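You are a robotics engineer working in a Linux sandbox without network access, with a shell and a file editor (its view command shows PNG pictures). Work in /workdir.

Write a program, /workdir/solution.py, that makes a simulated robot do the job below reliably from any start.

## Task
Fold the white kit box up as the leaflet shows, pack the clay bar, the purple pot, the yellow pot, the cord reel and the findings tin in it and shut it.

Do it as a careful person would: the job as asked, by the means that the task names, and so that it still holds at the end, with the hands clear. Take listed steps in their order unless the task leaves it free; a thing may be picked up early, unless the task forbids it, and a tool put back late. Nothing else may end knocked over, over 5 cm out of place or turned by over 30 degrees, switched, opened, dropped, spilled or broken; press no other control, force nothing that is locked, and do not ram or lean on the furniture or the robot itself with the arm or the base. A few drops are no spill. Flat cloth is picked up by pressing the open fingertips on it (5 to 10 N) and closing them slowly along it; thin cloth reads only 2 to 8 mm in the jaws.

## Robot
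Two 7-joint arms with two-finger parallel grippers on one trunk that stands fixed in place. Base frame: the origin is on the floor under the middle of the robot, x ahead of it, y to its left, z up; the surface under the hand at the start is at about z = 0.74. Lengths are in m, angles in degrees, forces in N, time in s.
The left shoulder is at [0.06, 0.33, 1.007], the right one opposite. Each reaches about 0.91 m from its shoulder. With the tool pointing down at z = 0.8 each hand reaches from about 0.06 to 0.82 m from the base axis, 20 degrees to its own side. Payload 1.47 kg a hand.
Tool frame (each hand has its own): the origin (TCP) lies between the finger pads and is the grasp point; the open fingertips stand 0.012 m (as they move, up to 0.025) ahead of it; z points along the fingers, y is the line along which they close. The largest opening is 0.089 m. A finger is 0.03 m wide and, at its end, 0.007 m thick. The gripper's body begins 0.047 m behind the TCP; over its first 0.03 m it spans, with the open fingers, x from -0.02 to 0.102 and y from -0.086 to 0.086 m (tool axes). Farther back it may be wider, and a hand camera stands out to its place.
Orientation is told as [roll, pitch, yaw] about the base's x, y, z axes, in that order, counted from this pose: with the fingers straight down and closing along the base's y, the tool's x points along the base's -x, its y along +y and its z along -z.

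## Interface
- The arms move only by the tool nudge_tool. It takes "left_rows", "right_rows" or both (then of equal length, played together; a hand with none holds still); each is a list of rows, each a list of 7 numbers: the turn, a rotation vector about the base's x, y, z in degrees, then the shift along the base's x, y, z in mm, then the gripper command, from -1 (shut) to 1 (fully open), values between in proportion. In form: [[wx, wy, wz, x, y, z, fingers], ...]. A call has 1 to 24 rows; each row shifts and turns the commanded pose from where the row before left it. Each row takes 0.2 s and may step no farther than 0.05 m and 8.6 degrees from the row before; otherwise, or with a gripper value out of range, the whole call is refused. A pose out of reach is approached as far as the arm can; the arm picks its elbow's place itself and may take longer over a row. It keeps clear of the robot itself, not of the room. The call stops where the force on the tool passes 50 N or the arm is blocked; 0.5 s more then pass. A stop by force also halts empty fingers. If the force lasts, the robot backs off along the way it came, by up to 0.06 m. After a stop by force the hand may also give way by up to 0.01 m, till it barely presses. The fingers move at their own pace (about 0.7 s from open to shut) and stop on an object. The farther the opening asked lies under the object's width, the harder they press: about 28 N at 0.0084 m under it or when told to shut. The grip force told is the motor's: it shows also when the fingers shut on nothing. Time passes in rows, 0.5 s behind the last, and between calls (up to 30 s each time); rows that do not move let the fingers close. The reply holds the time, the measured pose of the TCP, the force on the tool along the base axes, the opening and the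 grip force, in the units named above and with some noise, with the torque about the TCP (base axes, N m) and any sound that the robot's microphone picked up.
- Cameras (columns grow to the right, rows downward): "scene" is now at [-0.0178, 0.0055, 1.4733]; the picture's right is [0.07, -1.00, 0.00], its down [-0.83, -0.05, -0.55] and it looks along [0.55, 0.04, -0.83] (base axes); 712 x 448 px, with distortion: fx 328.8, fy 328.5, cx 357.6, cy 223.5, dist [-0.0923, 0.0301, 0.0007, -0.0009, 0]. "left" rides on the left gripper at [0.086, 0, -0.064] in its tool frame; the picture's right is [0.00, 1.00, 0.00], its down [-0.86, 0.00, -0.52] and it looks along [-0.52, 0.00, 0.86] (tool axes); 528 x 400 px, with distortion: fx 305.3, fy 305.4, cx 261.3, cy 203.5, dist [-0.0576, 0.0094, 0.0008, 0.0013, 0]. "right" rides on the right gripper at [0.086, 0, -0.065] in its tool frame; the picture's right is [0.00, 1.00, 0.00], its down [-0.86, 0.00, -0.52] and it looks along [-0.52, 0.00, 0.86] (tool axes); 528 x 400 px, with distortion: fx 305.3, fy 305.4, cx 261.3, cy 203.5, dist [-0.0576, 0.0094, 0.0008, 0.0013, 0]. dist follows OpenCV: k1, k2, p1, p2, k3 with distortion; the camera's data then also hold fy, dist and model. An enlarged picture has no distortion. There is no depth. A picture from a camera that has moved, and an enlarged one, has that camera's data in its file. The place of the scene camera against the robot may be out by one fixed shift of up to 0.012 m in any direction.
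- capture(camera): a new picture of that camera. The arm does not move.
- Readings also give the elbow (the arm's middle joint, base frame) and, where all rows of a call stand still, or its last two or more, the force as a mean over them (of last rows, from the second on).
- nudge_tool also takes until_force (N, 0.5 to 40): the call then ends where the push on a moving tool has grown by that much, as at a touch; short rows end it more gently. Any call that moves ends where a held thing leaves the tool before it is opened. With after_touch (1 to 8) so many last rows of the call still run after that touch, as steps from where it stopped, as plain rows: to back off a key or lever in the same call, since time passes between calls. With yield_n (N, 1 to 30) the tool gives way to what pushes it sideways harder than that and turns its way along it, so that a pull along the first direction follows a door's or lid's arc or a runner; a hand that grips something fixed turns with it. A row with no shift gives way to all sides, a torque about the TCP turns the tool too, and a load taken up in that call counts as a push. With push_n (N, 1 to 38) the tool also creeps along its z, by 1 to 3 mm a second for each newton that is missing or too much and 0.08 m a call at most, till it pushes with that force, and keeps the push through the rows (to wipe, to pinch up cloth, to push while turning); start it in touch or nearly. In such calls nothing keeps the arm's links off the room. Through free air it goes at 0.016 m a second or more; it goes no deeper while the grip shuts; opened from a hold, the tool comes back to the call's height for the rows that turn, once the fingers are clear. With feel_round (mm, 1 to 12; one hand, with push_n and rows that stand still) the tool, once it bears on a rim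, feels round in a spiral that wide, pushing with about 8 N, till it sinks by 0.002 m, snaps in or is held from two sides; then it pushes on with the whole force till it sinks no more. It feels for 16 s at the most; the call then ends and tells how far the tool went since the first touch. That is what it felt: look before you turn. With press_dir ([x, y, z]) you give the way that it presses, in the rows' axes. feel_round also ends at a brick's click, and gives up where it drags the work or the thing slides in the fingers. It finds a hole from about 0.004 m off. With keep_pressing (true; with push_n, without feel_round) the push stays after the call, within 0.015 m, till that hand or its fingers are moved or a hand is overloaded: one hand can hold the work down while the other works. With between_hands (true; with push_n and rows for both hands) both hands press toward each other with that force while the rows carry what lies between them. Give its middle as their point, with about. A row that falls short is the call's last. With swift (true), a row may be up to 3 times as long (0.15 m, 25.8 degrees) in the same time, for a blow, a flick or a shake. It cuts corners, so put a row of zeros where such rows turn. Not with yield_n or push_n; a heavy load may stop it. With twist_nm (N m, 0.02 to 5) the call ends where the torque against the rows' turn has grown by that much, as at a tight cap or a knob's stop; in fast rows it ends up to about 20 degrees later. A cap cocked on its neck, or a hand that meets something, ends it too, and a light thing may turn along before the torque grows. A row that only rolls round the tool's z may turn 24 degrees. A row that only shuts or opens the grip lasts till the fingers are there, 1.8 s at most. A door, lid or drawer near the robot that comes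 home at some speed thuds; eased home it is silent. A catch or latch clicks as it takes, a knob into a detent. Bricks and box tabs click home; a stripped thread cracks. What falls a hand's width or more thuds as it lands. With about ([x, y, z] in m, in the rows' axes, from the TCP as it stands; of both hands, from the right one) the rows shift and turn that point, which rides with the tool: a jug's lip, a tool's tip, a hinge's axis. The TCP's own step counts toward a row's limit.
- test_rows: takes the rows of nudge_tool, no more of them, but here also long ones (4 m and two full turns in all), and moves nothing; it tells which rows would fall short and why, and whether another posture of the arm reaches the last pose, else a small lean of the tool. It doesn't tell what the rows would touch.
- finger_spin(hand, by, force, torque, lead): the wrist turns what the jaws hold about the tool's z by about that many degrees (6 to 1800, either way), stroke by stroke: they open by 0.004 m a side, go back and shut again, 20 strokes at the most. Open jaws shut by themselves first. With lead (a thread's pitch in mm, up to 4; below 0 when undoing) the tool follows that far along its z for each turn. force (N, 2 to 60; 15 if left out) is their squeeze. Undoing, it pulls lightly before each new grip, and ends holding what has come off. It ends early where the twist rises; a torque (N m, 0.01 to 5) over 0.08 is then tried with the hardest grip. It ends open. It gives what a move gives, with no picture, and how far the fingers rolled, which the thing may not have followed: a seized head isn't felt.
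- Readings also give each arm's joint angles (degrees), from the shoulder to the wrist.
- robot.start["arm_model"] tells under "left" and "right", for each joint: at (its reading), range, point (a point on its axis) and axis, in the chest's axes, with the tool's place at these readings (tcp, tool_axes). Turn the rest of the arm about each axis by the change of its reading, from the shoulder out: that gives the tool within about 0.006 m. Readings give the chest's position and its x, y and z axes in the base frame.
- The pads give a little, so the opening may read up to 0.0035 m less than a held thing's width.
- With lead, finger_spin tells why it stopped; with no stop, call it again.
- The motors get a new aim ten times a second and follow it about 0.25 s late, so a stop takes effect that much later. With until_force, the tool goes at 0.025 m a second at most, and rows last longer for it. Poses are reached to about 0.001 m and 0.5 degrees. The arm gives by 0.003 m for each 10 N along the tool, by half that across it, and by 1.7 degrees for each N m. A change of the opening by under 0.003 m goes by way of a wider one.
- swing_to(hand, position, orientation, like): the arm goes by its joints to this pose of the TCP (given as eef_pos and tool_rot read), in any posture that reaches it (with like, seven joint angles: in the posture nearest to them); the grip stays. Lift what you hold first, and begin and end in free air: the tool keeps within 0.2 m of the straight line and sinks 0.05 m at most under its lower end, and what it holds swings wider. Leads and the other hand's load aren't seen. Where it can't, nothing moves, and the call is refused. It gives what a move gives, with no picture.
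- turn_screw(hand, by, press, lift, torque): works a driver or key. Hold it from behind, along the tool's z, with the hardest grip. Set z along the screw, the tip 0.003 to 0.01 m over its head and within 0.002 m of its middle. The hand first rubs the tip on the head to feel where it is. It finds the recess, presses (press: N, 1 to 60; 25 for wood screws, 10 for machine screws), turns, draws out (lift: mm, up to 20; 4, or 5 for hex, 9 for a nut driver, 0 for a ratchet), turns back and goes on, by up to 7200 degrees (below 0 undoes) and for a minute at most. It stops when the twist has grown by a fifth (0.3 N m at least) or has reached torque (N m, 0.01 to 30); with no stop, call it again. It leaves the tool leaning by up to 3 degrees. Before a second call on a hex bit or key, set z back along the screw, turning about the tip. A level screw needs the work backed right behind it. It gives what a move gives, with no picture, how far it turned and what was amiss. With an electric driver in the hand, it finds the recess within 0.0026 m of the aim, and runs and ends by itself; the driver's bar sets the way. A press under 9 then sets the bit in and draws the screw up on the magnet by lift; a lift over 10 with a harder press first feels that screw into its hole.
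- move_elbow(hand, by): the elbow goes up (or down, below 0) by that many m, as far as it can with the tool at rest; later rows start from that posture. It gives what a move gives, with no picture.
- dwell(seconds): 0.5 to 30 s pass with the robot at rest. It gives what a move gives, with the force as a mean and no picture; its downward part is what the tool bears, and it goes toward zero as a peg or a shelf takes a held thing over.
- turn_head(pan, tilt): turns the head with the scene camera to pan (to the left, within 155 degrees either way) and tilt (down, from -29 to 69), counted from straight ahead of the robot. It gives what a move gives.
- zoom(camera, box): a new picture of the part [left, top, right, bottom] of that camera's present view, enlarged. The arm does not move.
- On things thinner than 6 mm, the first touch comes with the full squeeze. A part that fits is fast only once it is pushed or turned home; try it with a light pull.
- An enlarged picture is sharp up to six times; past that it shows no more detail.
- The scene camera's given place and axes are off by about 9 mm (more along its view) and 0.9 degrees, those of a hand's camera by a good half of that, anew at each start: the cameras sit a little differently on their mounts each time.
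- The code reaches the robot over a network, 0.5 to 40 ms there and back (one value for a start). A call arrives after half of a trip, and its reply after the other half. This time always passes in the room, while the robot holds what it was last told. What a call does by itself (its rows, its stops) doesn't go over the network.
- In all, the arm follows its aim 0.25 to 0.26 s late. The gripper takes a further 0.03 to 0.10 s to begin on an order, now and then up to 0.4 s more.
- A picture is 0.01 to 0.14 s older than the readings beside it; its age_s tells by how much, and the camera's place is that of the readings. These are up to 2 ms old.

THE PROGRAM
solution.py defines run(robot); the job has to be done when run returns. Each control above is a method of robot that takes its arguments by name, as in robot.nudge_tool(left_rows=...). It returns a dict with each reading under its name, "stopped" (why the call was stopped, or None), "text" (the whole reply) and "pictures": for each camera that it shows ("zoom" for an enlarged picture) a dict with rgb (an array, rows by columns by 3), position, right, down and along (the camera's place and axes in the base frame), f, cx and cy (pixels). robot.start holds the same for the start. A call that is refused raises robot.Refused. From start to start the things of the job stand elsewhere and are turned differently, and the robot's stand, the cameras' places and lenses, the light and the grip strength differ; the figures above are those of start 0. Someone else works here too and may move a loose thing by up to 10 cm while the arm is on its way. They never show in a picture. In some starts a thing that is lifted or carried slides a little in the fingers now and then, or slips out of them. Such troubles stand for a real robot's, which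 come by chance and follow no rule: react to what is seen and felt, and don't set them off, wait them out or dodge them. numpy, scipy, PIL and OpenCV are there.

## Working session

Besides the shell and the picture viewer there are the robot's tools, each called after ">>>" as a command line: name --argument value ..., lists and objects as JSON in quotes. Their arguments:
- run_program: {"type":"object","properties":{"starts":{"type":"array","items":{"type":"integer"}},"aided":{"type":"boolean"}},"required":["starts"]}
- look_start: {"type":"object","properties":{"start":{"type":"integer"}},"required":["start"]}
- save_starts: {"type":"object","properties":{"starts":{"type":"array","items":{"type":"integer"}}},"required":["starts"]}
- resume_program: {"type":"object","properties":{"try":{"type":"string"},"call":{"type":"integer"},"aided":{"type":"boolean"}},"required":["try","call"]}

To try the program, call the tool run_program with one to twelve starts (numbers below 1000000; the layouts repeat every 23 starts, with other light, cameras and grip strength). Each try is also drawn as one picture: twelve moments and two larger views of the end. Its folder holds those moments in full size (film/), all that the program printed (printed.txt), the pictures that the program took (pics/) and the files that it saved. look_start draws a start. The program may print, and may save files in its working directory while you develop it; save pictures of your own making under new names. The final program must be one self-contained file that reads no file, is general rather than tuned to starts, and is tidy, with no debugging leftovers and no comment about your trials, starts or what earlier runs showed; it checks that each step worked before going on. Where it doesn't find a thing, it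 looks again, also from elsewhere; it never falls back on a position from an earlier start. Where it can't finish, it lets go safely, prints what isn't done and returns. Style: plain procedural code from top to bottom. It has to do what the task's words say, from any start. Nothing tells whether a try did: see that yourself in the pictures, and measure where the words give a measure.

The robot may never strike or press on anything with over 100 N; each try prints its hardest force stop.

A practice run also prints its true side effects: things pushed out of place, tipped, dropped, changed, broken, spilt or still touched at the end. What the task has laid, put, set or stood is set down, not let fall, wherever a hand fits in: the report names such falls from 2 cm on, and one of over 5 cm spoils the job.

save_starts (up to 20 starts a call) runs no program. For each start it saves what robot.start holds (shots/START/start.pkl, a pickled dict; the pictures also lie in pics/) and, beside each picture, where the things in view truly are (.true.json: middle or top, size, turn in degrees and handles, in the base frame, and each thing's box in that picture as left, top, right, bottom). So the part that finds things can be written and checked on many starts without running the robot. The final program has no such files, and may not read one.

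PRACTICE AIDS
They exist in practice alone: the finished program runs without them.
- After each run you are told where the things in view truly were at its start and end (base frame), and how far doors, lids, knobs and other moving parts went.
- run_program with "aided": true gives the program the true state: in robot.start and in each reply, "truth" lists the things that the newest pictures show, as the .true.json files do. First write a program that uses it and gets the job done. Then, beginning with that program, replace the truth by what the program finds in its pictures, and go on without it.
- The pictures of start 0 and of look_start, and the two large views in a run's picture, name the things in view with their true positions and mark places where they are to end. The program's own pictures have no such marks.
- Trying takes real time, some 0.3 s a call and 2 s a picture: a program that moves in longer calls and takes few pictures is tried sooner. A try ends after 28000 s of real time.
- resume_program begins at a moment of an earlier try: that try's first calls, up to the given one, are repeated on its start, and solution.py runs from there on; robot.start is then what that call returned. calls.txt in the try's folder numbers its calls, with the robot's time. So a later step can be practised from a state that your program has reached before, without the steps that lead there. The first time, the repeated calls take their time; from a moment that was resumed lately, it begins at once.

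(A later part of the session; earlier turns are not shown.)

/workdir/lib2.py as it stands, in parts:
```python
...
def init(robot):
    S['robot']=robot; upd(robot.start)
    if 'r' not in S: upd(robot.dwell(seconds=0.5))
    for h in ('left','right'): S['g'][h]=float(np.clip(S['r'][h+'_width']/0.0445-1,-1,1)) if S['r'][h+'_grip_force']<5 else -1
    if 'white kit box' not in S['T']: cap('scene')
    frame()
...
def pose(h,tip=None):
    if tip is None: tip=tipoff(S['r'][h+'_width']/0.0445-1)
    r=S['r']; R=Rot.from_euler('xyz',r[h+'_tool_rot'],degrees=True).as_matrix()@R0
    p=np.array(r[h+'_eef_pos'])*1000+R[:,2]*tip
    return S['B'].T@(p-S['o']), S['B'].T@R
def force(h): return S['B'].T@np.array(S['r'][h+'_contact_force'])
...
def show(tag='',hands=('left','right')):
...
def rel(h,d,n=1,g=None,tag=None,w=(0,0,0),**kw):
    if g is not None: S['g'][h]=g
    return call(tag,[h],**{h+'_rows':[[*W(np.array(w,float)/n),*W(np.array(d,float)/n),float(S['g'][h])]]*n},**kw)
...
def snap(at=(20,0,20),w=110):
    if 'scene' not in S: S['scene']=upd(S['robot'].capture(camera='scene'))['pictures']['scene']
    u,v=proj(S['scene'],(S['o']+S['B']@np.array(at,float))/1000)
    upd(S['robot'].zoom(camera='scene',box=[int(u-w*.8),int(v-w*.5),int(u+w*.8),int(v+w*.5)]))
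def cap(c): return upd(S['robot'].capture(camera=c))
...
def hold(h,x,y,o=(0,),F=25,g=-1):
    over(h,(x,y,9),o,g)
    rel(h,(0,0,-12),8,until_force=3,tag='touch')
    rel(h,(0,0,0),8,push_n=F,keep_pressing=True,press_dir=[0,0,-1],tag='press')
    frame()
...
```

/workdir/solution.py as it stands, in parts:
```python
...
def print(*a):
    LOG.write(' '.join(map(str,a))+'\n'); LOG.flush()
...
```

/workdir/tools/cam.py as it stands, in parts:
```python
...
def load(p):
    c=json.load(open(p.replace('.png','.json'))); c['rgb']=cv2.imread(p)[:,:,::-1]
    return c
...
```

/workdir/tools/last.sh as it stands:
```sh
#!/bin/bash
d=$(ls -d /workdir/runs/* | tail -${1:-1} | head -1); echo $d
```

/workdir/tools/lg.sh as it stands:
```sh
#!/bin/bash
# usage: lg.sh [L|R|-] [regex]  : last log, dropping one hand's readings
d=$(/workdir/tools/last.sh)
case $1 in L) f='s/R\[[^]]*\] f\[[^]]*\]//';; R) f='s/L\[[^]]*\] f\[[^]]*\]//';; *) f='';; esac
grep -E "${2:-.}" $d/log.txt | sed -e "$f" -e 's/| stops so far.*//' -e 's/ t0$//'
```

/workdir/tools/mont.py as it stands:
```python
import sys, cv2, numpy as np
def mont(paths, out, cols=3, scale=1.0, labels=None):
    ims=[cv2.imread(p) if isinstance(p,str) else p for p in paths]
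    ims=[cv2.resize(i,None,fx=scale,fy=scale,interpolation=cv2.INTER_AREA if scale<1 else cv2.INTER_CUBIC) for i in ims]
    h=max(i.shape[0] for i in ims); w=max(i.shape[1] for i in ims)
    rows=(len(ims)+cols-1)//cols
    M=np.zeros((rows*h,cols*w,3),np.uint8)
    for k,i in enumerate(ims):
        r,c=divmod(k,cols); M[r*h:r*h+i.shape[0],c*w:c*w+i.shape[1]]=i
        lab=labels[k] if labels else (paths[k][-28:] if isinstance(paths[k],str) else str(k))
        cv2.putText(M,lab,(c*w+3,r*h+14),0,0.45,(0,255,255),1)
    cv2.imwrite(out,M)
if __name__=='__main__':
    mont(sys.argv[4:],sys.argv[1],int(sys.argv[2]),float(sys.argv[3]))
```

>>> resume_program --try "030_start1" --call 103 --aided true

```text
start 1: the program ran to its end; ended at 241 s after 20 calls; force stops 0; side effects: kit box back is still touched; picture: runs/031_start1/film.png
truly, at the start (base frame, m): white kit box middle [0.452, 0.022, 0.741], turned -93.0 degrees; clay bar middle [0.616, -0.189, 0.751], turned 156.0 degrees; white kit box inside top [0.453, 0.022, 0.743], turned -93.0 degrees; purple pot middle [0.814, -0.069, 0.752], turned 102.0 degrees; yellow pot middle [0.819, -0.151, 0.752], turned -52.0 degrees; cord reel middle [0.519, -0.214, 0.752], turned 44.0 degrees; findings tin middle [0.431, -0.196, 0.75], turned 174.0 degrees; white kit box left side middle [0.457, 0.136, 0.741], turned to 0.0 degrees (shut 90.0, open 0.0); white kit box left front ear middle [0.355, 0.141, 0.741], turned to -0.0 degrees (shut 90.0, open 0.0); white kit box left back ear middle [0.558, 0.13, 0.741], turned to 0.0 degrees (shut 90.0, open 0.0); white kit box front wall middle [0.35, 0.027, 0.741], turned to -0.0 degrees (shut 90.0, open 0.0); white kit box back wall middle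 [0.553, 0.017, 0.741], turned to -0.0 degrees (shut 90.0, open 0.0); white kit box wall top middle [0.323, 0.029, 0.741], turned to -0.0 degrees (shut 90.0, open 0.0); white kit box inner wall middle [0.295, 0.03, 0.741], turned to 0.0 degrees (shut 90.0, open 0.0); white kit box right side middle [0.446, -0.091, 0.741], turned to 0.0 degrees (shut 90.0, open 0.0); leaflet middle [0.61, -0.359, 0.873], turned -180.0 degrees
truly, at the end (base frame, m): white kit box middle [0.463, 0.018, 0.741], turned -93.0 degrees; clay bar middle [0.616, -0.189, 0.751], turned 156.0 degrees; white kit box inside top [0.464, 0.018, 0.743], turned -93.0 degrees; cord reel middle [0.519, -0.214, 0.752], turned 44.0 degrees; findings tin middle [0.431, -0.196, 0.75], turned 174.0 degrees; white kit box back wall middle [0.564, 0.013, 0.741], turned to 0.2 degrees (shut 90.0, open 0.0); white kit box left back ear middle [0.546, 0.084, 0.773], turned to 77.5 degrees (shut 90.0, open 0.0); white kit box inner wall middle [0.375, 0.023, 0.8], turned to 45.9 degrees (shut 90.0, open 0.0); white kit box right back ear middle [0.535, -0.055, 0.772], turned to 84.7 degrees (shut 90.0, open 0.0); white kit box wall top middle [0.355, 0.024, 0.783], turned to 46.8 degrees (shut 90.0, open 0.0); white kit box right front ear middle [0.384, -0.045, 0.773], turned to 85.9 degrees (shut 90.0, open 0.0); white kit box left side middle [0.468, 0.114, 0.765], turned to 72.6 degrees (shut 90.0, open 0.0); white kit box front wall middle [0.37, 0.023, 0.76], turned to 50.0 degrees (shut 90.0, open 0.0); white kit box lid middle [0.66, 0.007, 0.742], turned to 0.0 degrees (shut 90.0, open 0.0); white kit box right side middle [0.458, -0.078, 0.765], turned to 74.3 degrees (shut 90.0, open 0.0); white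 kit box left front ear middle [0.391, 0.09, 0.774], turned to 84.7 degrees (shut 90.0, open 0.0)
truly, parts that move: white kit box left side turns from 90 (shut) to 0 (open) degrees: 0 at the start, 0 to 92 on the way, 72.6 at the end; white kit box left front ear turns from 90 (shut) to 0 (open) degrees: -0 at the start, -0 to 89.6 on the way, 84.7 at the end; white kit box left back ear turns from 90 (shut) to 0 (open) degrees: 0 at the start, 0 to 88 on the way, 77.5 at the end; white kit box front wall turns from 90 (shut) to 0 (open) degrees: -0 at the start, -0 to 89.2 on the way, 50 at the end; white kit box back wall turns from 90 (shut) to 0 (open) degrees: -0 at the start, -0 to 0.8 on the way, 0.2 at the end; white kit box wall top turns from 90 (shut) to 0 (open) degrees: -0 at the start, -0 to 84.8 on the way, 46.8 at the end; white kit box inner wall turns from 90 (shut) to 0 (open) degrees: 0 at the start, 0 to 85.7 on the way, 45.9 at the end; white kit box right side turns from 90 (shut) to 0 (open) degrees: 0 at the start, 0 to 92 on the way, 74.3 at the end
```

```bash
cd /workdir && tools/lg.sh - ;  d=$(tools/last.sh); python3 tools/mont.py view/a.png 4 0.65 $(ls $d/pics/*right.png | tail -2)
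```

```text
[222] up: L[67.8 -0.9 68.3] f[1. 0.4 0.9] w74 LS88 RS88 LF89 RF89 LB78 RB85 FW88 WT82 IW59 box[-14 1 1] y-92
[224] : L[68. -0.9 59.8] f[-0.2 0.6 0.2] R[-49.3 -17.5 21.6] f[1.5 -0.5 2.8] 
[228] touch: L[50.7 15.7 7.2] f[-0.6 -0. 1. ] IW57 box[-16 0 1] y-92 t0 STOP touch
[230] press: L[53.1 14. 6.2] f[-13.8 8.3 35.3] IW58 box[-14 0 1] y-93
[230] : L[66.9 15.4 6.2] f[-13.9 8.1 35.3] R[-35. -17.9 22.1] f[2.6 0. 1.2] 
[231] push: R[-37.9 -17.9 22.8] f[3.1 0.3 0.4] IW60 
[232] push: R[-40.1 -18. 23.4] f[3.7 -0.6 1.7] IW63 
[233] push: R[-42.3 -18.2 24.7] f[4.8 1.1 1.2] IW65 
[234] push: R[-43.4 -18. 25.4] f[7.4 0.3 0.1] IW66 
[235] push: R[-46.4 -18.1 25.8] f[7.3 -0.4 0.2] IW72 
[236] push: R[-49.1 -17.9 26. ] f[8.3 0.7 -1.2] IW78 
[236] push: R[-50.9 -18.3 27. ] f[10.2 0.9 -3. ] FW89 IW83 
[237] push: R[-51. -18.4 27.3] f[14.5 0.4 -4.1] IW84 
[238] push: R[-51. -18. 28.2] f[17.2 0.6 -4. ] WT81 IW86 
[239] off: R[-43. -16.9 27.7] f[0.4 0.4 0.9] FW88 WT76 IW69 
[240] off: R[-43.9 -17.6 97.6] f[0.4 -0.4 -0.4] LS73 RS74 RF86 FW50 WT47 IW46 
```

View /workdir/view/a.png

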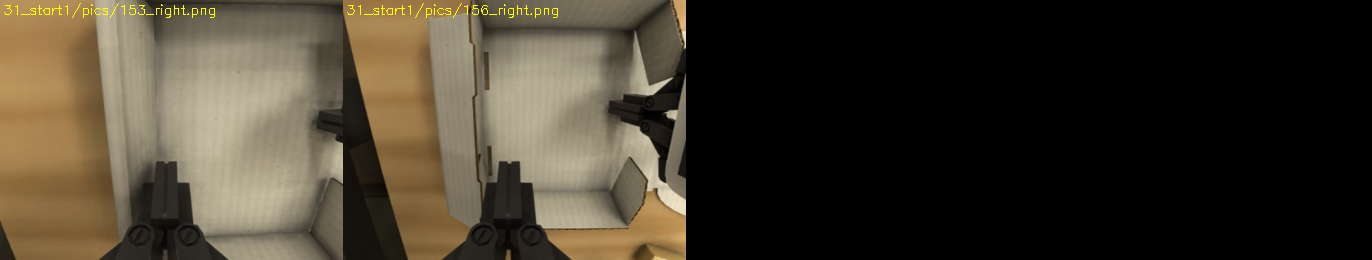

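```bash
cd /workdir && cat lib2.py steps2.py > solution.py; cat >> solution.py <<'E'
def run(robot):
    init(robot); snap(); h='right'
    rel('left',(0,0,45),3,tag='up'); rel('left',(0,0,0),4,g=-1)
    hold('left',50,15,(0,15,0),F=35); show()
    rel(h,(0,0,14-pose(h)[0][2]),2,tag='lower')
    for k in range(14):
        r=rel(h,(-3,0,0.3),2,tag='push')
        if 'click' in r['text'] or force(h)[0]>32: break
    cap(h)
    rel(h,(20,0,0),3,tag='off'); rel(h,(0,0,70),3,tag='off'); cap(h)
E
```

```text
(no output)
```

>>> resume_program --try "030_start1" --call 103 --aided true

```text
start 1: the program ran to its end; ended at 247 s after 26 calls; force stops 0; side effects: kit box back is still touched; picture: runs/032_start1/film.png
truly, at the start (base frame, m): white kit box middle [0.452, 0.022, 0.741], turned -93.0 degrees; clay bar middle [0.616, -0.189, 0.751], turned 156.0 degrees; white kit box inside top [0.453, 0.022, 0.743], turned -93.0 degrees; purple pot middle [0.814, -0.069, 0.752], turned 102.0 degrees; yellow pot middle [0.819, -0.151, 0.752], turned -52.0 degrees; cord reel middle [0.519, -0.214, 0.752], turned 44.0 degrees; findings tin middle [0.431, -0.196, 0.75], turned 174.0 degrees; white kit box left side middle [0.457, 0.136, 0.741], turned to 0.0 degrees (shut 90.0, open 0.0); white kit box left front ear middle [0.355, 0.141, 0.741], turned to -0.0 degrees (shut 90.0, open 0.0); white kit box left back ear middle [0.558, 0.13, 0.741], turned to 0.0 degrees (shut 90.0, open 0.0); white kit box front wall middle [0.35, 0.027, 0.741], turned to -0.0 degrees (shut 90.0, open 0.0); white kit box back wall middle [0.553, 0.017, 0.741], turned to -0.0 degrees (shut 90.0, open 0.0); white kit box wall top middle [0.323, 0.029,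 0.741], turned to -0.0 degrees (shut 90.0, open 0.0); white kit box inner wall middle [0.295, 0.03, 0.741], turned to 0.0 degrees (shut 90.0, open 0.0); white kit box right side middle [0.446, -0.091, 0.741], turned to 0.0 degrees (shut 90.0, open 0.0); leaflet middle [0.61, -0.359, 0.873], turned -180.0 degrees
truly, at the end (base frame, m): white kit box middle [0.459, 0.017, 0.741], turned -95.0 degrees; clay bar middle [0.616, -0.189, 0.751], turned 156.0 degrees; white kit box inside top [0.461, 0.017, 0.743], turned -95.0 degrees; purple pot middle [0.814, -0.069, 0.752], turned 102.0 degrees; cord reel middle [0.519, -0.214, 0.752], turned 44.0 degrees; findings tin middle [0.431, -0.196, 0.75], turned 174.0 degrees; white kit box back wall middle [0.56, 0.008, 0.741], turned to 0.2 degrees (shut 90.0, open 0.0); white kit box left back ear middle [0.544, 0.079, 0.772], turned to 78.9 degrees (shut 90.0, open 0.0); white kit box inner wall middle [0.375, 0.025, 0.796], turned to 60.6 degrees (shut 90.0, open 0.0); white kit box right back ear middle [0.528, -0.058, 0.772], turned to 86.0 degrees (shut 90.0, open 0.0); white kit box wall top middle [0.353, 0.028, 0.783], turned to 45.3 degrees (shut 90.0, open 0.0); white kit box right front ear middle [0.378, -0.042, 0.773], turned to 85.5 degrees (shut 90.0, open 0.0); white kit box front wall middle [0.368, 0.026, 0.761], turned to 50.9 degrees (shut 90.0, open 0.0); white kit box left side middle [0.468, 0.112, 0.765], turned to 74.8 degrees (shut 90.0, open 0.0); white kit box left front ear middle [0.391, 0.091, 0.773], turned to 86.2 degrees (shut 90.0, open 0.0); white kit box right side middle [0.45, -0.077, 0.765], turned to 75.2 degrees (shut 90.0, open 0.0)
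truly, parts that move: white kit box left side turns from 90 (shut) to 0 (open) degrees: 0 at the start, 0 to 91.6 on the way, 74.8 at the end; white kit box left front ear turns from 90 (shut) to 0 (open) degrees: -0 at the start, -0 to 89.6 on the way, 86.2 at the end; white kit box left back ear turns from 90 (shut) to 0 (open) degrees: 0 at the start, 0 to 88 on the way, 78.9 at the end; white kit box front wall turns from 90 (shut) to 0 (open) degrees: -0 at the start, -0 to 89.8 on the way, 50.9 at the end; white kit box back wall turns from 90 (shut) to 0 (open) degrees: -0 at the start, -0 to 1.7 on the way, 0.2 at the end; white kit box wall top turns from 90 (shut) to 0 (open) degrees: -0 at the start, -0 to 84.8 on the way, 45.3 at the end; white kit box inner wall turns from 90 (shut) to 0 (open) degrees: 0 at the start, 0 to 109.8 on the way, 60.6 at the end; white kit box right side turns from 90 (shut) to 0 (open) degrees: 0 at the start, 0 to 91.6 on the way, 75.2 at the end
```

```bash
cd /workdir && tools/lg.sh - | tail -n +5
```

```text
[232] lower: R[-35.3 -16.6 16.1] f[0.8 -0.1 3.8] IW64 
[232] push: R[-36.7 -16.8 15.1] f[3.2 1. 0.4] WT83 IW66 box[1 -1 1] y-93
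[233] push: R[-39.9 -17.7 13.8] f[4.2 0.2 -0.3] IW71 
[234] push: R[-42.3 -17.9 14. ] f[5.3 -1. -0.8] WT84 IW75 
[235] push: R[-45.3 -17.7 14. ] f[5. -0.5 -1.6] FW89 IW80 
[236] push: R[-46. -17.6 15. ] f[7.5 -0.6 -1.8] IW81 
[237] push: R[-45.9 -17.8 17. ] f[11.6 1.6 -2. ] WT83 IW83 BW1 box[1 -1 3] y-93 t1
[238] push: R[-47.3 -17.8 16.7] f[13.4 -0. -2.7] WT79 IW89 
[239] push: R[-48.9 -17.7 16.7] f[15.3 -0.8 -2.9] WT75 IW95 
[240] push: R[-51.2 -17.1 17.5] f[17.1 1.3 -4. ] WT71 IW103 
[241] push: R[-53.6 -16.3 18.1] f[20.3 2.9 -5.2] IW105 
[242] push: R[-55.3 -16.2 17.8] f[20.8 2. -6.4] FW90 IW106 box[-1 -1 3] y-94 t1
[242] push: R[-56.9 -16.8 18.4] f[21.8 2.8 -5.8] WT70 IW108 
[244] push: R[-58.7 -17.4 17.9] f[25. 4.3 -8. ] IW110 box[-3 -2 2] y-94
[244] push: R[-60.3 -17.6 17.6] f[27. 4.3 -9.1] 
[246] off: R[-56.6 -15.8 15.8] f[3.3 1.2 -1.2] LS88 IW105 BW0 
[247] off: R[-57.8 -14.9 84.9] f[0. 0. 0.9] LS75 RS75 LF86 RF86 FW51 WT45 IW61 
```

```bash
cd /workdir; cat lib2.py; echo ------; cat steps2.py; echo ------; cat main.py; ls runs | tail -5; ls tools
```

```text
import numpy as np, pickle, re
from scipy.spatial.transform import Rotation as Rot
np.set_printoptions(precision=1,suppress=True,linewidth=170)
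R0=np.diag([-1.,1.,-1.]); Z=np.array([0,0,1.])
S={'g':{'left':1,'right':1},'T':{},'Q':[]}
LOG=open('log.txt','w')
def print(*a):
    LOG.write(' '.join(map(str,a))+'\n'); LOG.flush()
def sind(a): return np.sin(np.radians(a))
def cosd(a): return np.cos(np.radians(a))
def rz(a): return Rot.from_euler('z',a,degrees=True).as_matrix()
def W(v): return [float(x) for x in S['B']@np.array(v,float)]
def tipoff(g): return float(np.interp(g,[-1,-0.5,0,0.5,1],[24,23.3,21.5,17.5,11]))
def ori(az,lx=0,ly=0):
    """camera azimuth; wrist leaning toward +x, +y by degrees"""
    return Rot.from_rotvec([-ly,lx,0],degrees=True).as_matrix()@rz(az-180)@R0
def unori(R):
    up=-R[:,2]; a=np.degrees(np.arccos(np.clip(up[2],-1,1))); n=np.hypot(up[0],up[1])+1e-12
    lx,ly=a*up[0]/n,a*up[1]/n
    x=Rot.from_rotvec([-ly,lx,0],degrees=True).inv().apply(R[:,0])
    return np.array([np.degrees(np.arctan2(x[1],x[0])),lx,ly])
def upd(r):
    if 'left_eef_pos' in r:
        S['r']=r; S['Q'].append((r['time_s'],r['left_joint angles'],r['right_joint angles'],r['left_width'],r['right_width']))
    for t in r.get('truth',[]): S['T'][t['name'].replace('white kit box ','')]=t
    if 'truth' in r: S['now']={t['name'].replace('white kit box ',''):t for t in r['truth']}
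    return r
def init(robot):
    S['robot']=robot; upd(robot.start)
    if 'r' not in S: upd(robot.dwell(seconds=0.5))
    for h in ('left','right'): S['g'][h]=float(np.clip(S['r'][h+'_width']/0.0445-1,-1,1)) if S['r'][h+'_grip_force']<5 else -1
    if 'white kit box' not in S['T']: cap('scene')
    frame()
def frame():
    b=S['T']['white kit box']; N=S['now']
    yaw=b['yaw']+90
    if 'left side' in N and 'right side' in N:
        d=np.array(N['left side']['pivot'])-N['right side']['pivot']; yaw=(yaw+np.degrees(np.arctan2(d[1],d[0]))-90)/2
    S['o']=np.array([b['centre'][0]*1000,b['centre'][1]*1000,740.]); S['B']=rz(yaw)
def pose(h,tip=None):
    if tip is None: tip=tipoff(S['r'][h+'_width']/0.0445-1)
    r=S['r']; R=Rot.from_euler('xyz',r[h+'_tool_rot'],degrees=True).as_matrix()@R0
    p=np.array(r[h+'_eef_pos'])*1000+R[:,2]*tip
    return S['B'].T@(p-S['o']), S['B'].T@R
def force(h): return S['B'].T@np.array(S['r'][h+'_contact_force'])
SH={'left side':'LS','right side':'RS','left front ear':'LF','right front ear':'RF','left back ear':'LB','right back ear':'RB','front wall':'FW','wall top':'WT','inner wall':'IW','back wall':'BW','lid':'LID','lid flap':'FL','left lid wing':'LW','right lid wing':'RW'}
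def show(tag='',hands=('left','right')):
    r=S['r']; N=S.get('now',{})
    s=f"[{r['time_s']:.0f}] {tag}: "
    for h in hands: s+=f"{h[0].upper()}{pose(h)[0]} f{force(h)} "+(f"w{r[h+'_width']*1000:.0f} " if r[h+'_width']>0.0005 else '')
    last=S.setdefault('last',{})
    for k,v in SH.items():
        if k in N and abs(N[k]['now']-last.get(k,0))>0.9: s+=f"{v}{N[k]['now']:.0f} "; last[k]=N[k]['now']
    if 'white kit box' in N:
        b=N['white kit box']; c=np.array([*(np.array(b['centre'])*1000),b['yaw'],b['tilt']])
        if np.abs(c-last.get('box',0)).max()>1.1: s+=f"box{(S['B'].T@(c[:3]-S['o'])).round().astype(int)} y{b['yaw']:.0f} t{b['tilt']}"; last['box']=c
    if r['stopped']: s+=' STOP '+('touch' if 'as much as was asked' in r['stopped'] else str(r['stopped'])[:200])
    for l in r['text'].split('\n'):
        if not re.match(r'(time_s|left_|right_|chest|head pan|left joints|right joints|stopped in|stops so|hardest press)',l) and l.strip(): s+=' | '+l[:160]
    print(re.sub(r'\[ ','[',re.sub(' +',' ',s)))
def call(tag,hands,**kw):
    r=upd(S['robot'].nudge_tool(**kw))
    bad=(r['stopped'] and 'as much as was asked' not in r['stopped']) or 'out of reach' in r['text']
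    if tag is not None or bad or 'sound' in r['text'] or 'leant' in r['text']: show(tag,hands)
    if bad: snap(); raise SystemExit
    return r
def shoulder(h): return S['B'].T@(np.array([60,330 if h=='left' else -330,1007.])-S['o'])
def dense(h,way):
    p,R=pose(h); o=unori(R); out=[]
    def unwrap(az,p):
        d=shoulder(h)-p; a=np.degrees(np.arctan2(d[1],d[0])); return a+(az-a)%360
    o[0]=unwrap(o[0],p)
    if not isinstance(way,list): way=[way]
    for w in way:
        q=np.array(w[0],float); o2=o.copy()
        if len(w)>1 and w[1] is not None:
            o2=np.array((list(w[1])+[0,0])[:3],float); o2[0]=unwrap(o2[0],q)
            o2[0]+=0
            d=shoulder(h)-p; d2=shoulder(h)-q
            a,a2=np.degrees(np.arctan2(d[1],d[0])),np.degrees(np.arctan2(d2[1],d2[0]))
            o2[0]-=360*np.round((a2-a)/360)
        if len(w)>2: S['g'][h]=w[2]
        out.append((p,o,q,o2,S['g'][h])); p,o=q,o2.copy(); o[0]=unwrap(o[0],p)
    return out
def move(left=None,right=None,step=40,turn=8,tag=None,**kw):
    Wy={h:dense(h,w) for h,w in (('left',left),('right',right)) if w is not None}
    counts=np.max([[max(1,int(np.ceil((np.linalg.norm(q-p)+4)/step)),int(np.ceil(np.linalg.norm(o2-o)/turn))) for p,o,q,o2,g in w] for w in Wy.values()],0)
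    rows={}
    for h,way in Wy.items():
        c,C=pose(h,0); rows[h]=[]; t0=tipoff(S['r'][h+'_width']/0.0445-1)
        for (p,o,q,o2,g),n in zip(way,counts):
            for k in range(1,n+1):
                Q=ori(*(o+(o2-o)*k/n)); t=p+(q-p)*k/n-Q[:,2]*(t0+(tipoff(g)-t0)*k/n)
                rows[h].append([*W(Rot.from_matrix(Q@C.T).as_rotvec(degrees=True)),*W(t-c),float(g)]); c,C=t,Q
            t0=tipoff(g)
    N=sum(counts)
    for i in range(0,N,24):
        r=call(tag if i+24>=N else None,list(rows),**{h+'_rows':v[i:i+24] for h,v in rows.items()},**kw)
        if r['stopped']: break
    return r
def go(h,*way,**kw): return move(**{h:list(way)},**kw)
def rel(h,d,n=1,g=None,tag=None,w=(0,0,0),**kw):
    if g is not None: S['g'][h]=g
    return call(tag,[h],**{h+'_rows':[[*W(np.array(w,float)/n),*W(np.array(d,float)/n),float(S['g'][h])]]*n},**kw)
def wait(t=0.5,tag='wait',hands=()):
    upd(S['robot'].dwell(seconds=t)); show(tag,hands)
def proj(c,P):
    d=np.asarray(P,float)-np.array(c['position'])
    z=d@np.array(c['along']); x=d@np.array(c['right'])/z; y=d@np.array(c['down'])/z
    if 'dist' in c:
        k1,k2,p1,p2,k3=c['dist']; r2=x*x+y*y; s=1+k1*r2+k2*r2*r2+k3*r2**3
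        x,y=x*s+2*p1*x*y+p2*(r2+2*x*x), y*s+p1*(r2+2*y*y)+2*p2*x*y
    return np.stack([c['f']*x+c['cx'],c.get('fy',c['f'])*y+c['cy']],-1)
def snap(at=(20,0,20),w=110):
    if 'scene' not in S: S['scene']=upd(S['robot'].capture(camera='scene'))['pictures']['scene']
    u,v=proj(S['scene'],(S['o']+S['B']@np.array(at,float))/1000)
    upd(S['robot'].zoom(camera='scene',box=[int(u-w*.8),int(v-w*.5),int(u+w*.8),int(v+w*.5)]))
def cap(c): return upd(S['robot'].capture(camera=c))
def mark(t): print('MARK',t,S['r']['time_s'])
def arc(h,out,angles,r=49.2,F=9,tag='arc',lean=0):
    out=np.array(out,float); a0=0
    for a in angles:
        d=r*(out*(cosd(a)-cosd(a0))+Z*(sind(a)-sind(a0))); m=(a+a0)/2
        rel(h,d,max(2,int((a-a0)/4)),push_n=F,press_dir=W(-out*cosd(m)-Z*sind(m)),tag=f'{tag}{a}'); a0=a
        if a>20 and np.linalg.norm(force(h))<1.0 and a<60: snap(); raise SystemExit
HAND={1:'left',-1:'right'}
def over(h,p,o=None,g=None,z=80,**kw):
    q=pose(h)[0]; g=S['g'][h] if g is None else g
    return go(h,((q[0],q[1],max(q[2],z)),),((q[0],q[1],max(q[2],z)),),((p[0],p[1],z),o,g),((p[0],p[1],z),),(p,),**kw)
def hold(h,x,y,o=(0,),F=25,g=-1):
    over(h,(x,y,9),o,g)
    rel(h,(0,0,-12),8,until_force=3,tag='touch')
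    rel(h,(0,0,0),8,push_n=F,keep_pressing=True,press_dir=[0,0,-1],tag='press')
    frame()
def to_edge(h,edge,out,o,F=9):
    out=np.array(out,float); p=np.array([*edge,0])+out*9.5
    over(h,p+5*Z,o,-1)
    r=rel(h,(0,0,-9),6,until_force=2,tag='down')
    if r['stopped']: rel(h,(0,0,-1.2),1)
    rel(h,(0,0,0),8,push_n=F,press_dir=W(-out),tag='edge')
    rel(h,(0,0,1.2),1)
def away(s,y=200,x=0):
    over(HAND[s],(x,s*y,110),(0,),-1,z=110)
------
def raise_edge(h,edge,out,o,r,F,angles=(28,55)):
    out=np.array(out,float)
    for attempt in range(3):
        to_edge(h,edge,out,o,F); a0=0; ok=True
        for a in angles:
            A=np.linspace(a0,a,int((a-a0)/7)+1); m=(a+a0)/2
            rows=[[0,0,0,*W(r*(out*(cosd(q)-cosd(p))+Z*(sind(q)-sind(p)))),-1] for p,q in zip(A,A[1:])]
            call(f'arc{a}',[h],**{h+'_rows':rows},push_n=F,press_dir=W(-out*cosd(m)-Z*sind(m))); a0=a
            if np.linalg.norm(force(h))<2.5: ok=False; break
        p=pose(h)[0]
        go(h,(p+(0,0,15),),((*(np.array(edge)+out[:2]*18),p[2]+15),),tag='off')
        if ok: return
    raise SystemExit
def fold_over(h,hinge,out,r,top,dw,a0=25):
    out=np.array(out,float); H=np.array([*hinge,1.5]); way=[(H+out*(r+18)+Z*3,)]
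    for a in (30,45,60,75,90): way.append((H+out*(r*cosd(a)+14)+Z*max(3,r*sind(a)-20),))
    for a in np.linspace(100,top,4):
        q=r-13; way.append((H+out*(q*cosd(a)+1.5*sind(a)+12.5)+Z*(q*sind(a)-1.5*cosd(a)-8),))
    go(h,*way,step=12,tag='fold')
    wait(dw,hands=[h])
    go(h,way[5],(way[4][0]+out*20+50*Z,),step=20,tag='off')
def side(s):
    h=HAND[s]
    raise_edge(h,(0,s*138.2),(0,s,0),(0,),49.2,14)
    fold_over(h,(0,s*89),(0,s,0),49.2,127,8)
def ear(s,e,dw=0.5):
    h=HAND[s]
    P=lambda x,y,z=24:((e*x,s*y,z),)
    over(h,P(120,132,10)[0],(0,0,s*15),tag='ear')
    go(h,*[P(*q) for q in ((120,95,10),(120,78,11),(114,64,15),(102,53,21),(85,48),(68,46),(50,52),(40,62),(36,72))],step=10,tag='e')
    wait(dw,hands=[h])
    go(h,P(42,58),P(45,70,80),step=20,tag='eoff')
def restand(s):
    h=HAND[s]
    over(h,(0,s*140,15),(0,))
    go(h,((0,s*115,20),),((0,s*102,24),),step=10,tag='re'); wait(4,hands=[h])
    go(h,((0,s*135,24),),((0,s*140,80),),tag='reoff')
def front():
    h='right'
    hold('left',50,15,(0,15,0))
    P=lambda x,z:((x,0,z),)
    raise_edge(h,(-179.5,0),(-1,0,0),(90,),52,8,(28,55,62))
    go(h,((-205,0,50),(0,-15,0)),P(-205,6),P(-190,6),tag='back')
    way=[(-175,15)]+[(-76.6-95*cosd(a)-9.3,1.5+95*sind(a)-25.3) for a in (32,42,52)]+[(-76.6-77*cosd(a)-16,1.5+77*sind(a)-4) for a in (58,70,82,92)]
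    go(h,*[P(x,z) for x,z in way],step=10,tag='up'); wait(4,hands=[h])
    go(h,P(-130,72),((-175,0,55),(90,0,0)),tag='rel')
    mark('up')
def clamp(g=0.6,F=9,x=74):
    h='left'
    rel(h,(0,0,40),2)
    over(h,(x,0,55),(0,),g,z=90)
    rel(h,(0,0,-27),14,until_force=9,tag='ears')
    rel(h,(0,0,0),5,push_n=F,keep_pressing=True,press_dir=[0,0,-1],tag='press'); frame()
def roll():
    h='right'
    Y=-20; o=(90,0,-15)
    P=lambda x,z,l=0:((x,Y,z+4),(90,l,-15))
    go(h,*[P(x,z) for x,z in ((-170,58),(-140,58),(-120,68),(-100,74),(-80,74))],step=10,tag='up')
    go(h,*[P(x,z) for x,z in ((-66,72),(-56,66),(-50,58),(-46,50),(-42,43),(-40,36),(-41,29),(-43,22),(-44,17))],step=8,tag='roll')
    wait(6,hands=[h])
    go(h,P(-36,24),P(-33,40),P(-38,60),P(-50,90),step=10,tag='rel'); wait(2); cap(h); mark('rolled')
def pinch():
    h='right'; Y=-20
    P=lambda x,z,l=0:((x,Y,z+4),(90,l,-15))
    go(h,(*P(-68,90,-25),0.25),P(-68,90,-25),P(-68,90,-25),tag='open')
    for x,z,l in ((-68,55,-25),(-68,45,-25),(-69,38,-22),(-70,31,-17),(-71,25,-10),(-72,20,-5),(-73,14,0)):
        go(h,P(x,z,l),step=8,tag=f'f{x},{z}')
    cap(h)
    for g in (-0.1,-0.3,-0.5,-0.7,-1): go(h,(*P(-73,14),g),P(-73,14),P(-73,14),tag=f'g{g}')
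    cap(h)
    rel(h,(0,0,0),3,g=-0.3,tag='open')
    go(h,P(-73,80),tag='out'); rel('left',(0,0,60),3,tag='out')
    cap(h)
------
def run(robot):
    init(robot)
    move(left=((0,200,250),(0,),-1),right=((0,-150,300),(0,),-1))
    snap()
    hold('left',0,60); side(-1)
    away(1); hold('right',0,-60); side(1)
    mark('sides')
    ear(1,-1); ear(1,1)
    away(1); snap(); away(-1,150); hold('left',0,60)
    ear(-1,-1); ear(-1,1)
    away(-1,150); away(1)
    snap(); mark('ears')
    front()
028_start1
029_start1
030_start1
031_start1
032_start1
cam.py
last.sh
lay.py
lg.sh
mont.py
side.py
```

View /workdir/start0/pics/000_scene.png

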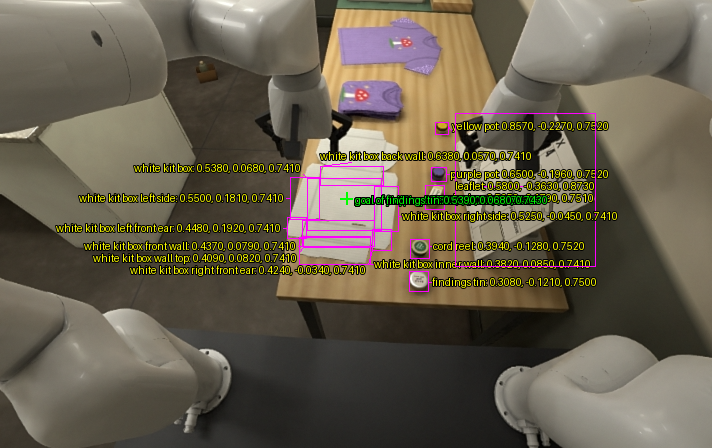

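```bash
cd /workdir; tail -40 solution.py; cat tools/lg.sh tools/last.sh; cat runs/032_start1/log.txt | tail -40; ls runs/032_start1 runs/032_start1/pics runs/032_start1/film; cat shots/1/pics/000_scene.true.json | python3 -c "
import json,sys
for t in json.load(sys.stdin):
    print(t)
" | head -40
```

```text
    way=[(-175,15)]+[(-76.6-95*cosd(a)-9.3,1.5+95*sind(a)-25.3) for a in (32,42,52)]+[(-76.6-77*cosd(a)-16,1.5+77*sind(a)-4) for a in (58,70,82,92)]
    go(h,*[P(x,z) for x,z in way],step=10,tag='up'); wait(4,hands=[h])
    go(h,P(-130,72),((-175,0,55),(90,0,0)),tag='rel')
    mark('up')
def clamp(g=0.6,F=9,x=74):
    h='left'
    rel(h,(0,0,40),2)
    over(h,(x,0,55),(0,),g,z=90)
    rel(h,(0,0,-27),14,until_force=9,tag='ears')
    rel(h,(0,0,0),5,push_n=F,keep_pressing=True,press_dir=[0,0,-1],tag='press'); frame()
def roll():
    h='right'
    Y=-20; o=(90,0,-15)
    P=lambda x,z,l=0:((x,Y,z+4),(90,l,-15))
    go(h,*[P(x,z) for x,z in ((-170,58),(-140,58),(-120,68),(-100,74),(-80,74))],step=10,tag='up')
    go(h,*[P(x,z) for x,z in ((-66,72),(-56,66),(-50,58),(-46,50),(-42,43),(-40,36),(-41,29),(-43,22),(-44,17))],step=8,tag='roll')
    wait(6,hands=[h])
    go(h,P(-36,24),P(-33,40),P(-38,60),P(-50,90),step=10,tag='rel'); wait(2); cap(h); mark('rolled')
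def pinch():
    h='right'; Y=-20
    P=lambda x,z,l=0:((x,Y,z+4),(90,l,-15))
    go(h,(*P(-68,90,-25),0.25),P(-68,90,-25),P(-68,90,-25),tag='open')
    for x,z,l in ((-68,55,-25),(-68,45,-25),(-69,38,-22),(-70,31,-17),(-71,25,-10),(-72,20,-5),(-73,14,0)):
        go(h,P(x,z,l),step=8,tag=f'f{x},{z}')
    cap(h)
    for g in (-0.1,-0.3,-0.5,-0.7,-1): go(h,(*P(-73,14),g),P(-73,14),P(-73,14),tag=f'g{g}')
    cap(h)
    rel(h,(0,0,0),3,g=-0.3,tag='open')
    go(h,P(-73,80),tag='out'); rel('left',(0,0,60),3,tag='out')
    cap(h)
def run(robot):
    init(robot); snap(); h='right'
    rel('left',(0,0,45),3,tag='up'); rel('left',(0,0,0),4,g=-1)
    hold('left',50,15,(0,15,0),F=35); show()
    rel(h,(0,0,14-pose(h)[0][2]),2,tag='lower')
    for k in range(14):
        r=rel(h,(-3,0,0.3),2,tag='push')
        if 'click' in r['text'] or force(h)[0]>32: break
    cap(h)
    rel(h,(20,0,0),3,tag='off'); rel(h,(0,0,70),3,tag='off'); cap(h)
#!/bin/bash
# usage: lg.sh [L|R|-] [regex]  : last log, dropping one hand's readings
d=$(/workdir/tools/last.sh)
case $1 in L) f='s/R\[[^]]*\] f\[[^]]*\]//';; R) f='s/L\[[^]]*\] f\[[^]]*\]//';; *) f='';; esac
grep -E "${2:-.}" $d/log.txt | sed -e "$f" -e 's/| stops so far.*//' -e 's/ t0$//'
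#!/bin/bash
d=$(ls -d /workdir/runs/* | tail -${1:-1} | head -1); echo $d
[222] up: L[68. -0.9 68.8] f[1.1 0.3 0.9] w74 RS88 LF89 RF89 LB79 RB86 FW88 WT82 IW59 box[-14 1 1] y-92 t0
[228] touch: L[51.8 15.4 7. ] f[-0.3 0.6 0.7] IW57 STOP touch
[231] press: L[53.5 13.9 6. ] f[-13.2 8.2 34.5] 
[231] : L[67.5 14.5 6. ] f[-13.2 8.1 34.5] R[-34.8 -17.5 22.3] f[3.8 -0.2 0.9] 
[232] lower: R[-35.3 -16.6 16.1] f[0.8 -0.1 3.8] IW64 
[232] push: R[-36.7 -16.8 15.1] f[3.2 1. 0.4] WT83 IW66 box[1 -1 1] y-93 t0
[233] push: R[-39.9 -17.7 13.8] f[4.2 0.2 -0.3] IW71 
[234] push: R[-42.3 -17.9 14. ] f[5.3 -1. -0.8] WT84 IW75 
[235] push: R[-45.3 -17.7 14. ] f[5. -0.5 -1.6] FW89 IW80 
[236] push: R[-46. -17.6 15. ] f[7.5 -0.6 -1.8] IW81 
[237] push: R[-45.9 -17.8 17. ] f[11.6 1.6 -2. ] WT83 IW83 BW1 box[1 -1 3] y-93 t1
[238] push: R[-47.3 -17.8 16.7] f[13.4 -0. -2.7] WT79 IW89 
[239] push: R[-48.9 -17.7 16.7] f[15.3 -0.8 -2.9] WT75 IW95 
[240] push: R[-51.2 -17.1 17.5] f[17.1 1.3 -4. ] WT71 IW103 
[241] push: R[-53.6 -16.3 18.1] f[20.3 2.9 -5.2] IW105 
[242] push: R[-55.3 -16.2 17.8] f[20.8 2. -6.4] FW90 IW106 box[-1 -1 3] y-94 t1
[242] push: R[-56.9 -16.8 18.4] f[21.8 2.8 -5.8] WT70 IW108 
[244] push: R[-58.7 -17.4 17.9] f[25. 4.3 -8. ] IW110 box[-3 -2 2] y-94 t0
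[244] push: R[-60.3 -17.6 17.6] f[27. 4.3 -9.1] 
[246] off: R[-56.6 -15.8 15.8] f[3.3 1.2 -1.2] LS88 IW105 BW0 
[247] off: R[-57.8 -14.9 84.9] f[0. 0. 0.9] LS75 RS75 LF86 RF86 FW51 WT45 IW61 
runs/032_start1:
calls.txt
film
film.png
log.txt
pics
printed.txt
solution.py

runs/032_start1/film:
00_217s.png
01_217s.png
02_221s.png
03_221s.png
04_221s.png
05_233s.png
06_233s.png
07_247s.png
08_247s.png
09_247s.png
10_247s.png
11_247s.png

runs/032_start1/pics:
137_scene.json
137_scene.png
138_zoom.json
138_zoom.png
160_right.json
160_right.png
164_right.json
164_right.png
time_s
things
```

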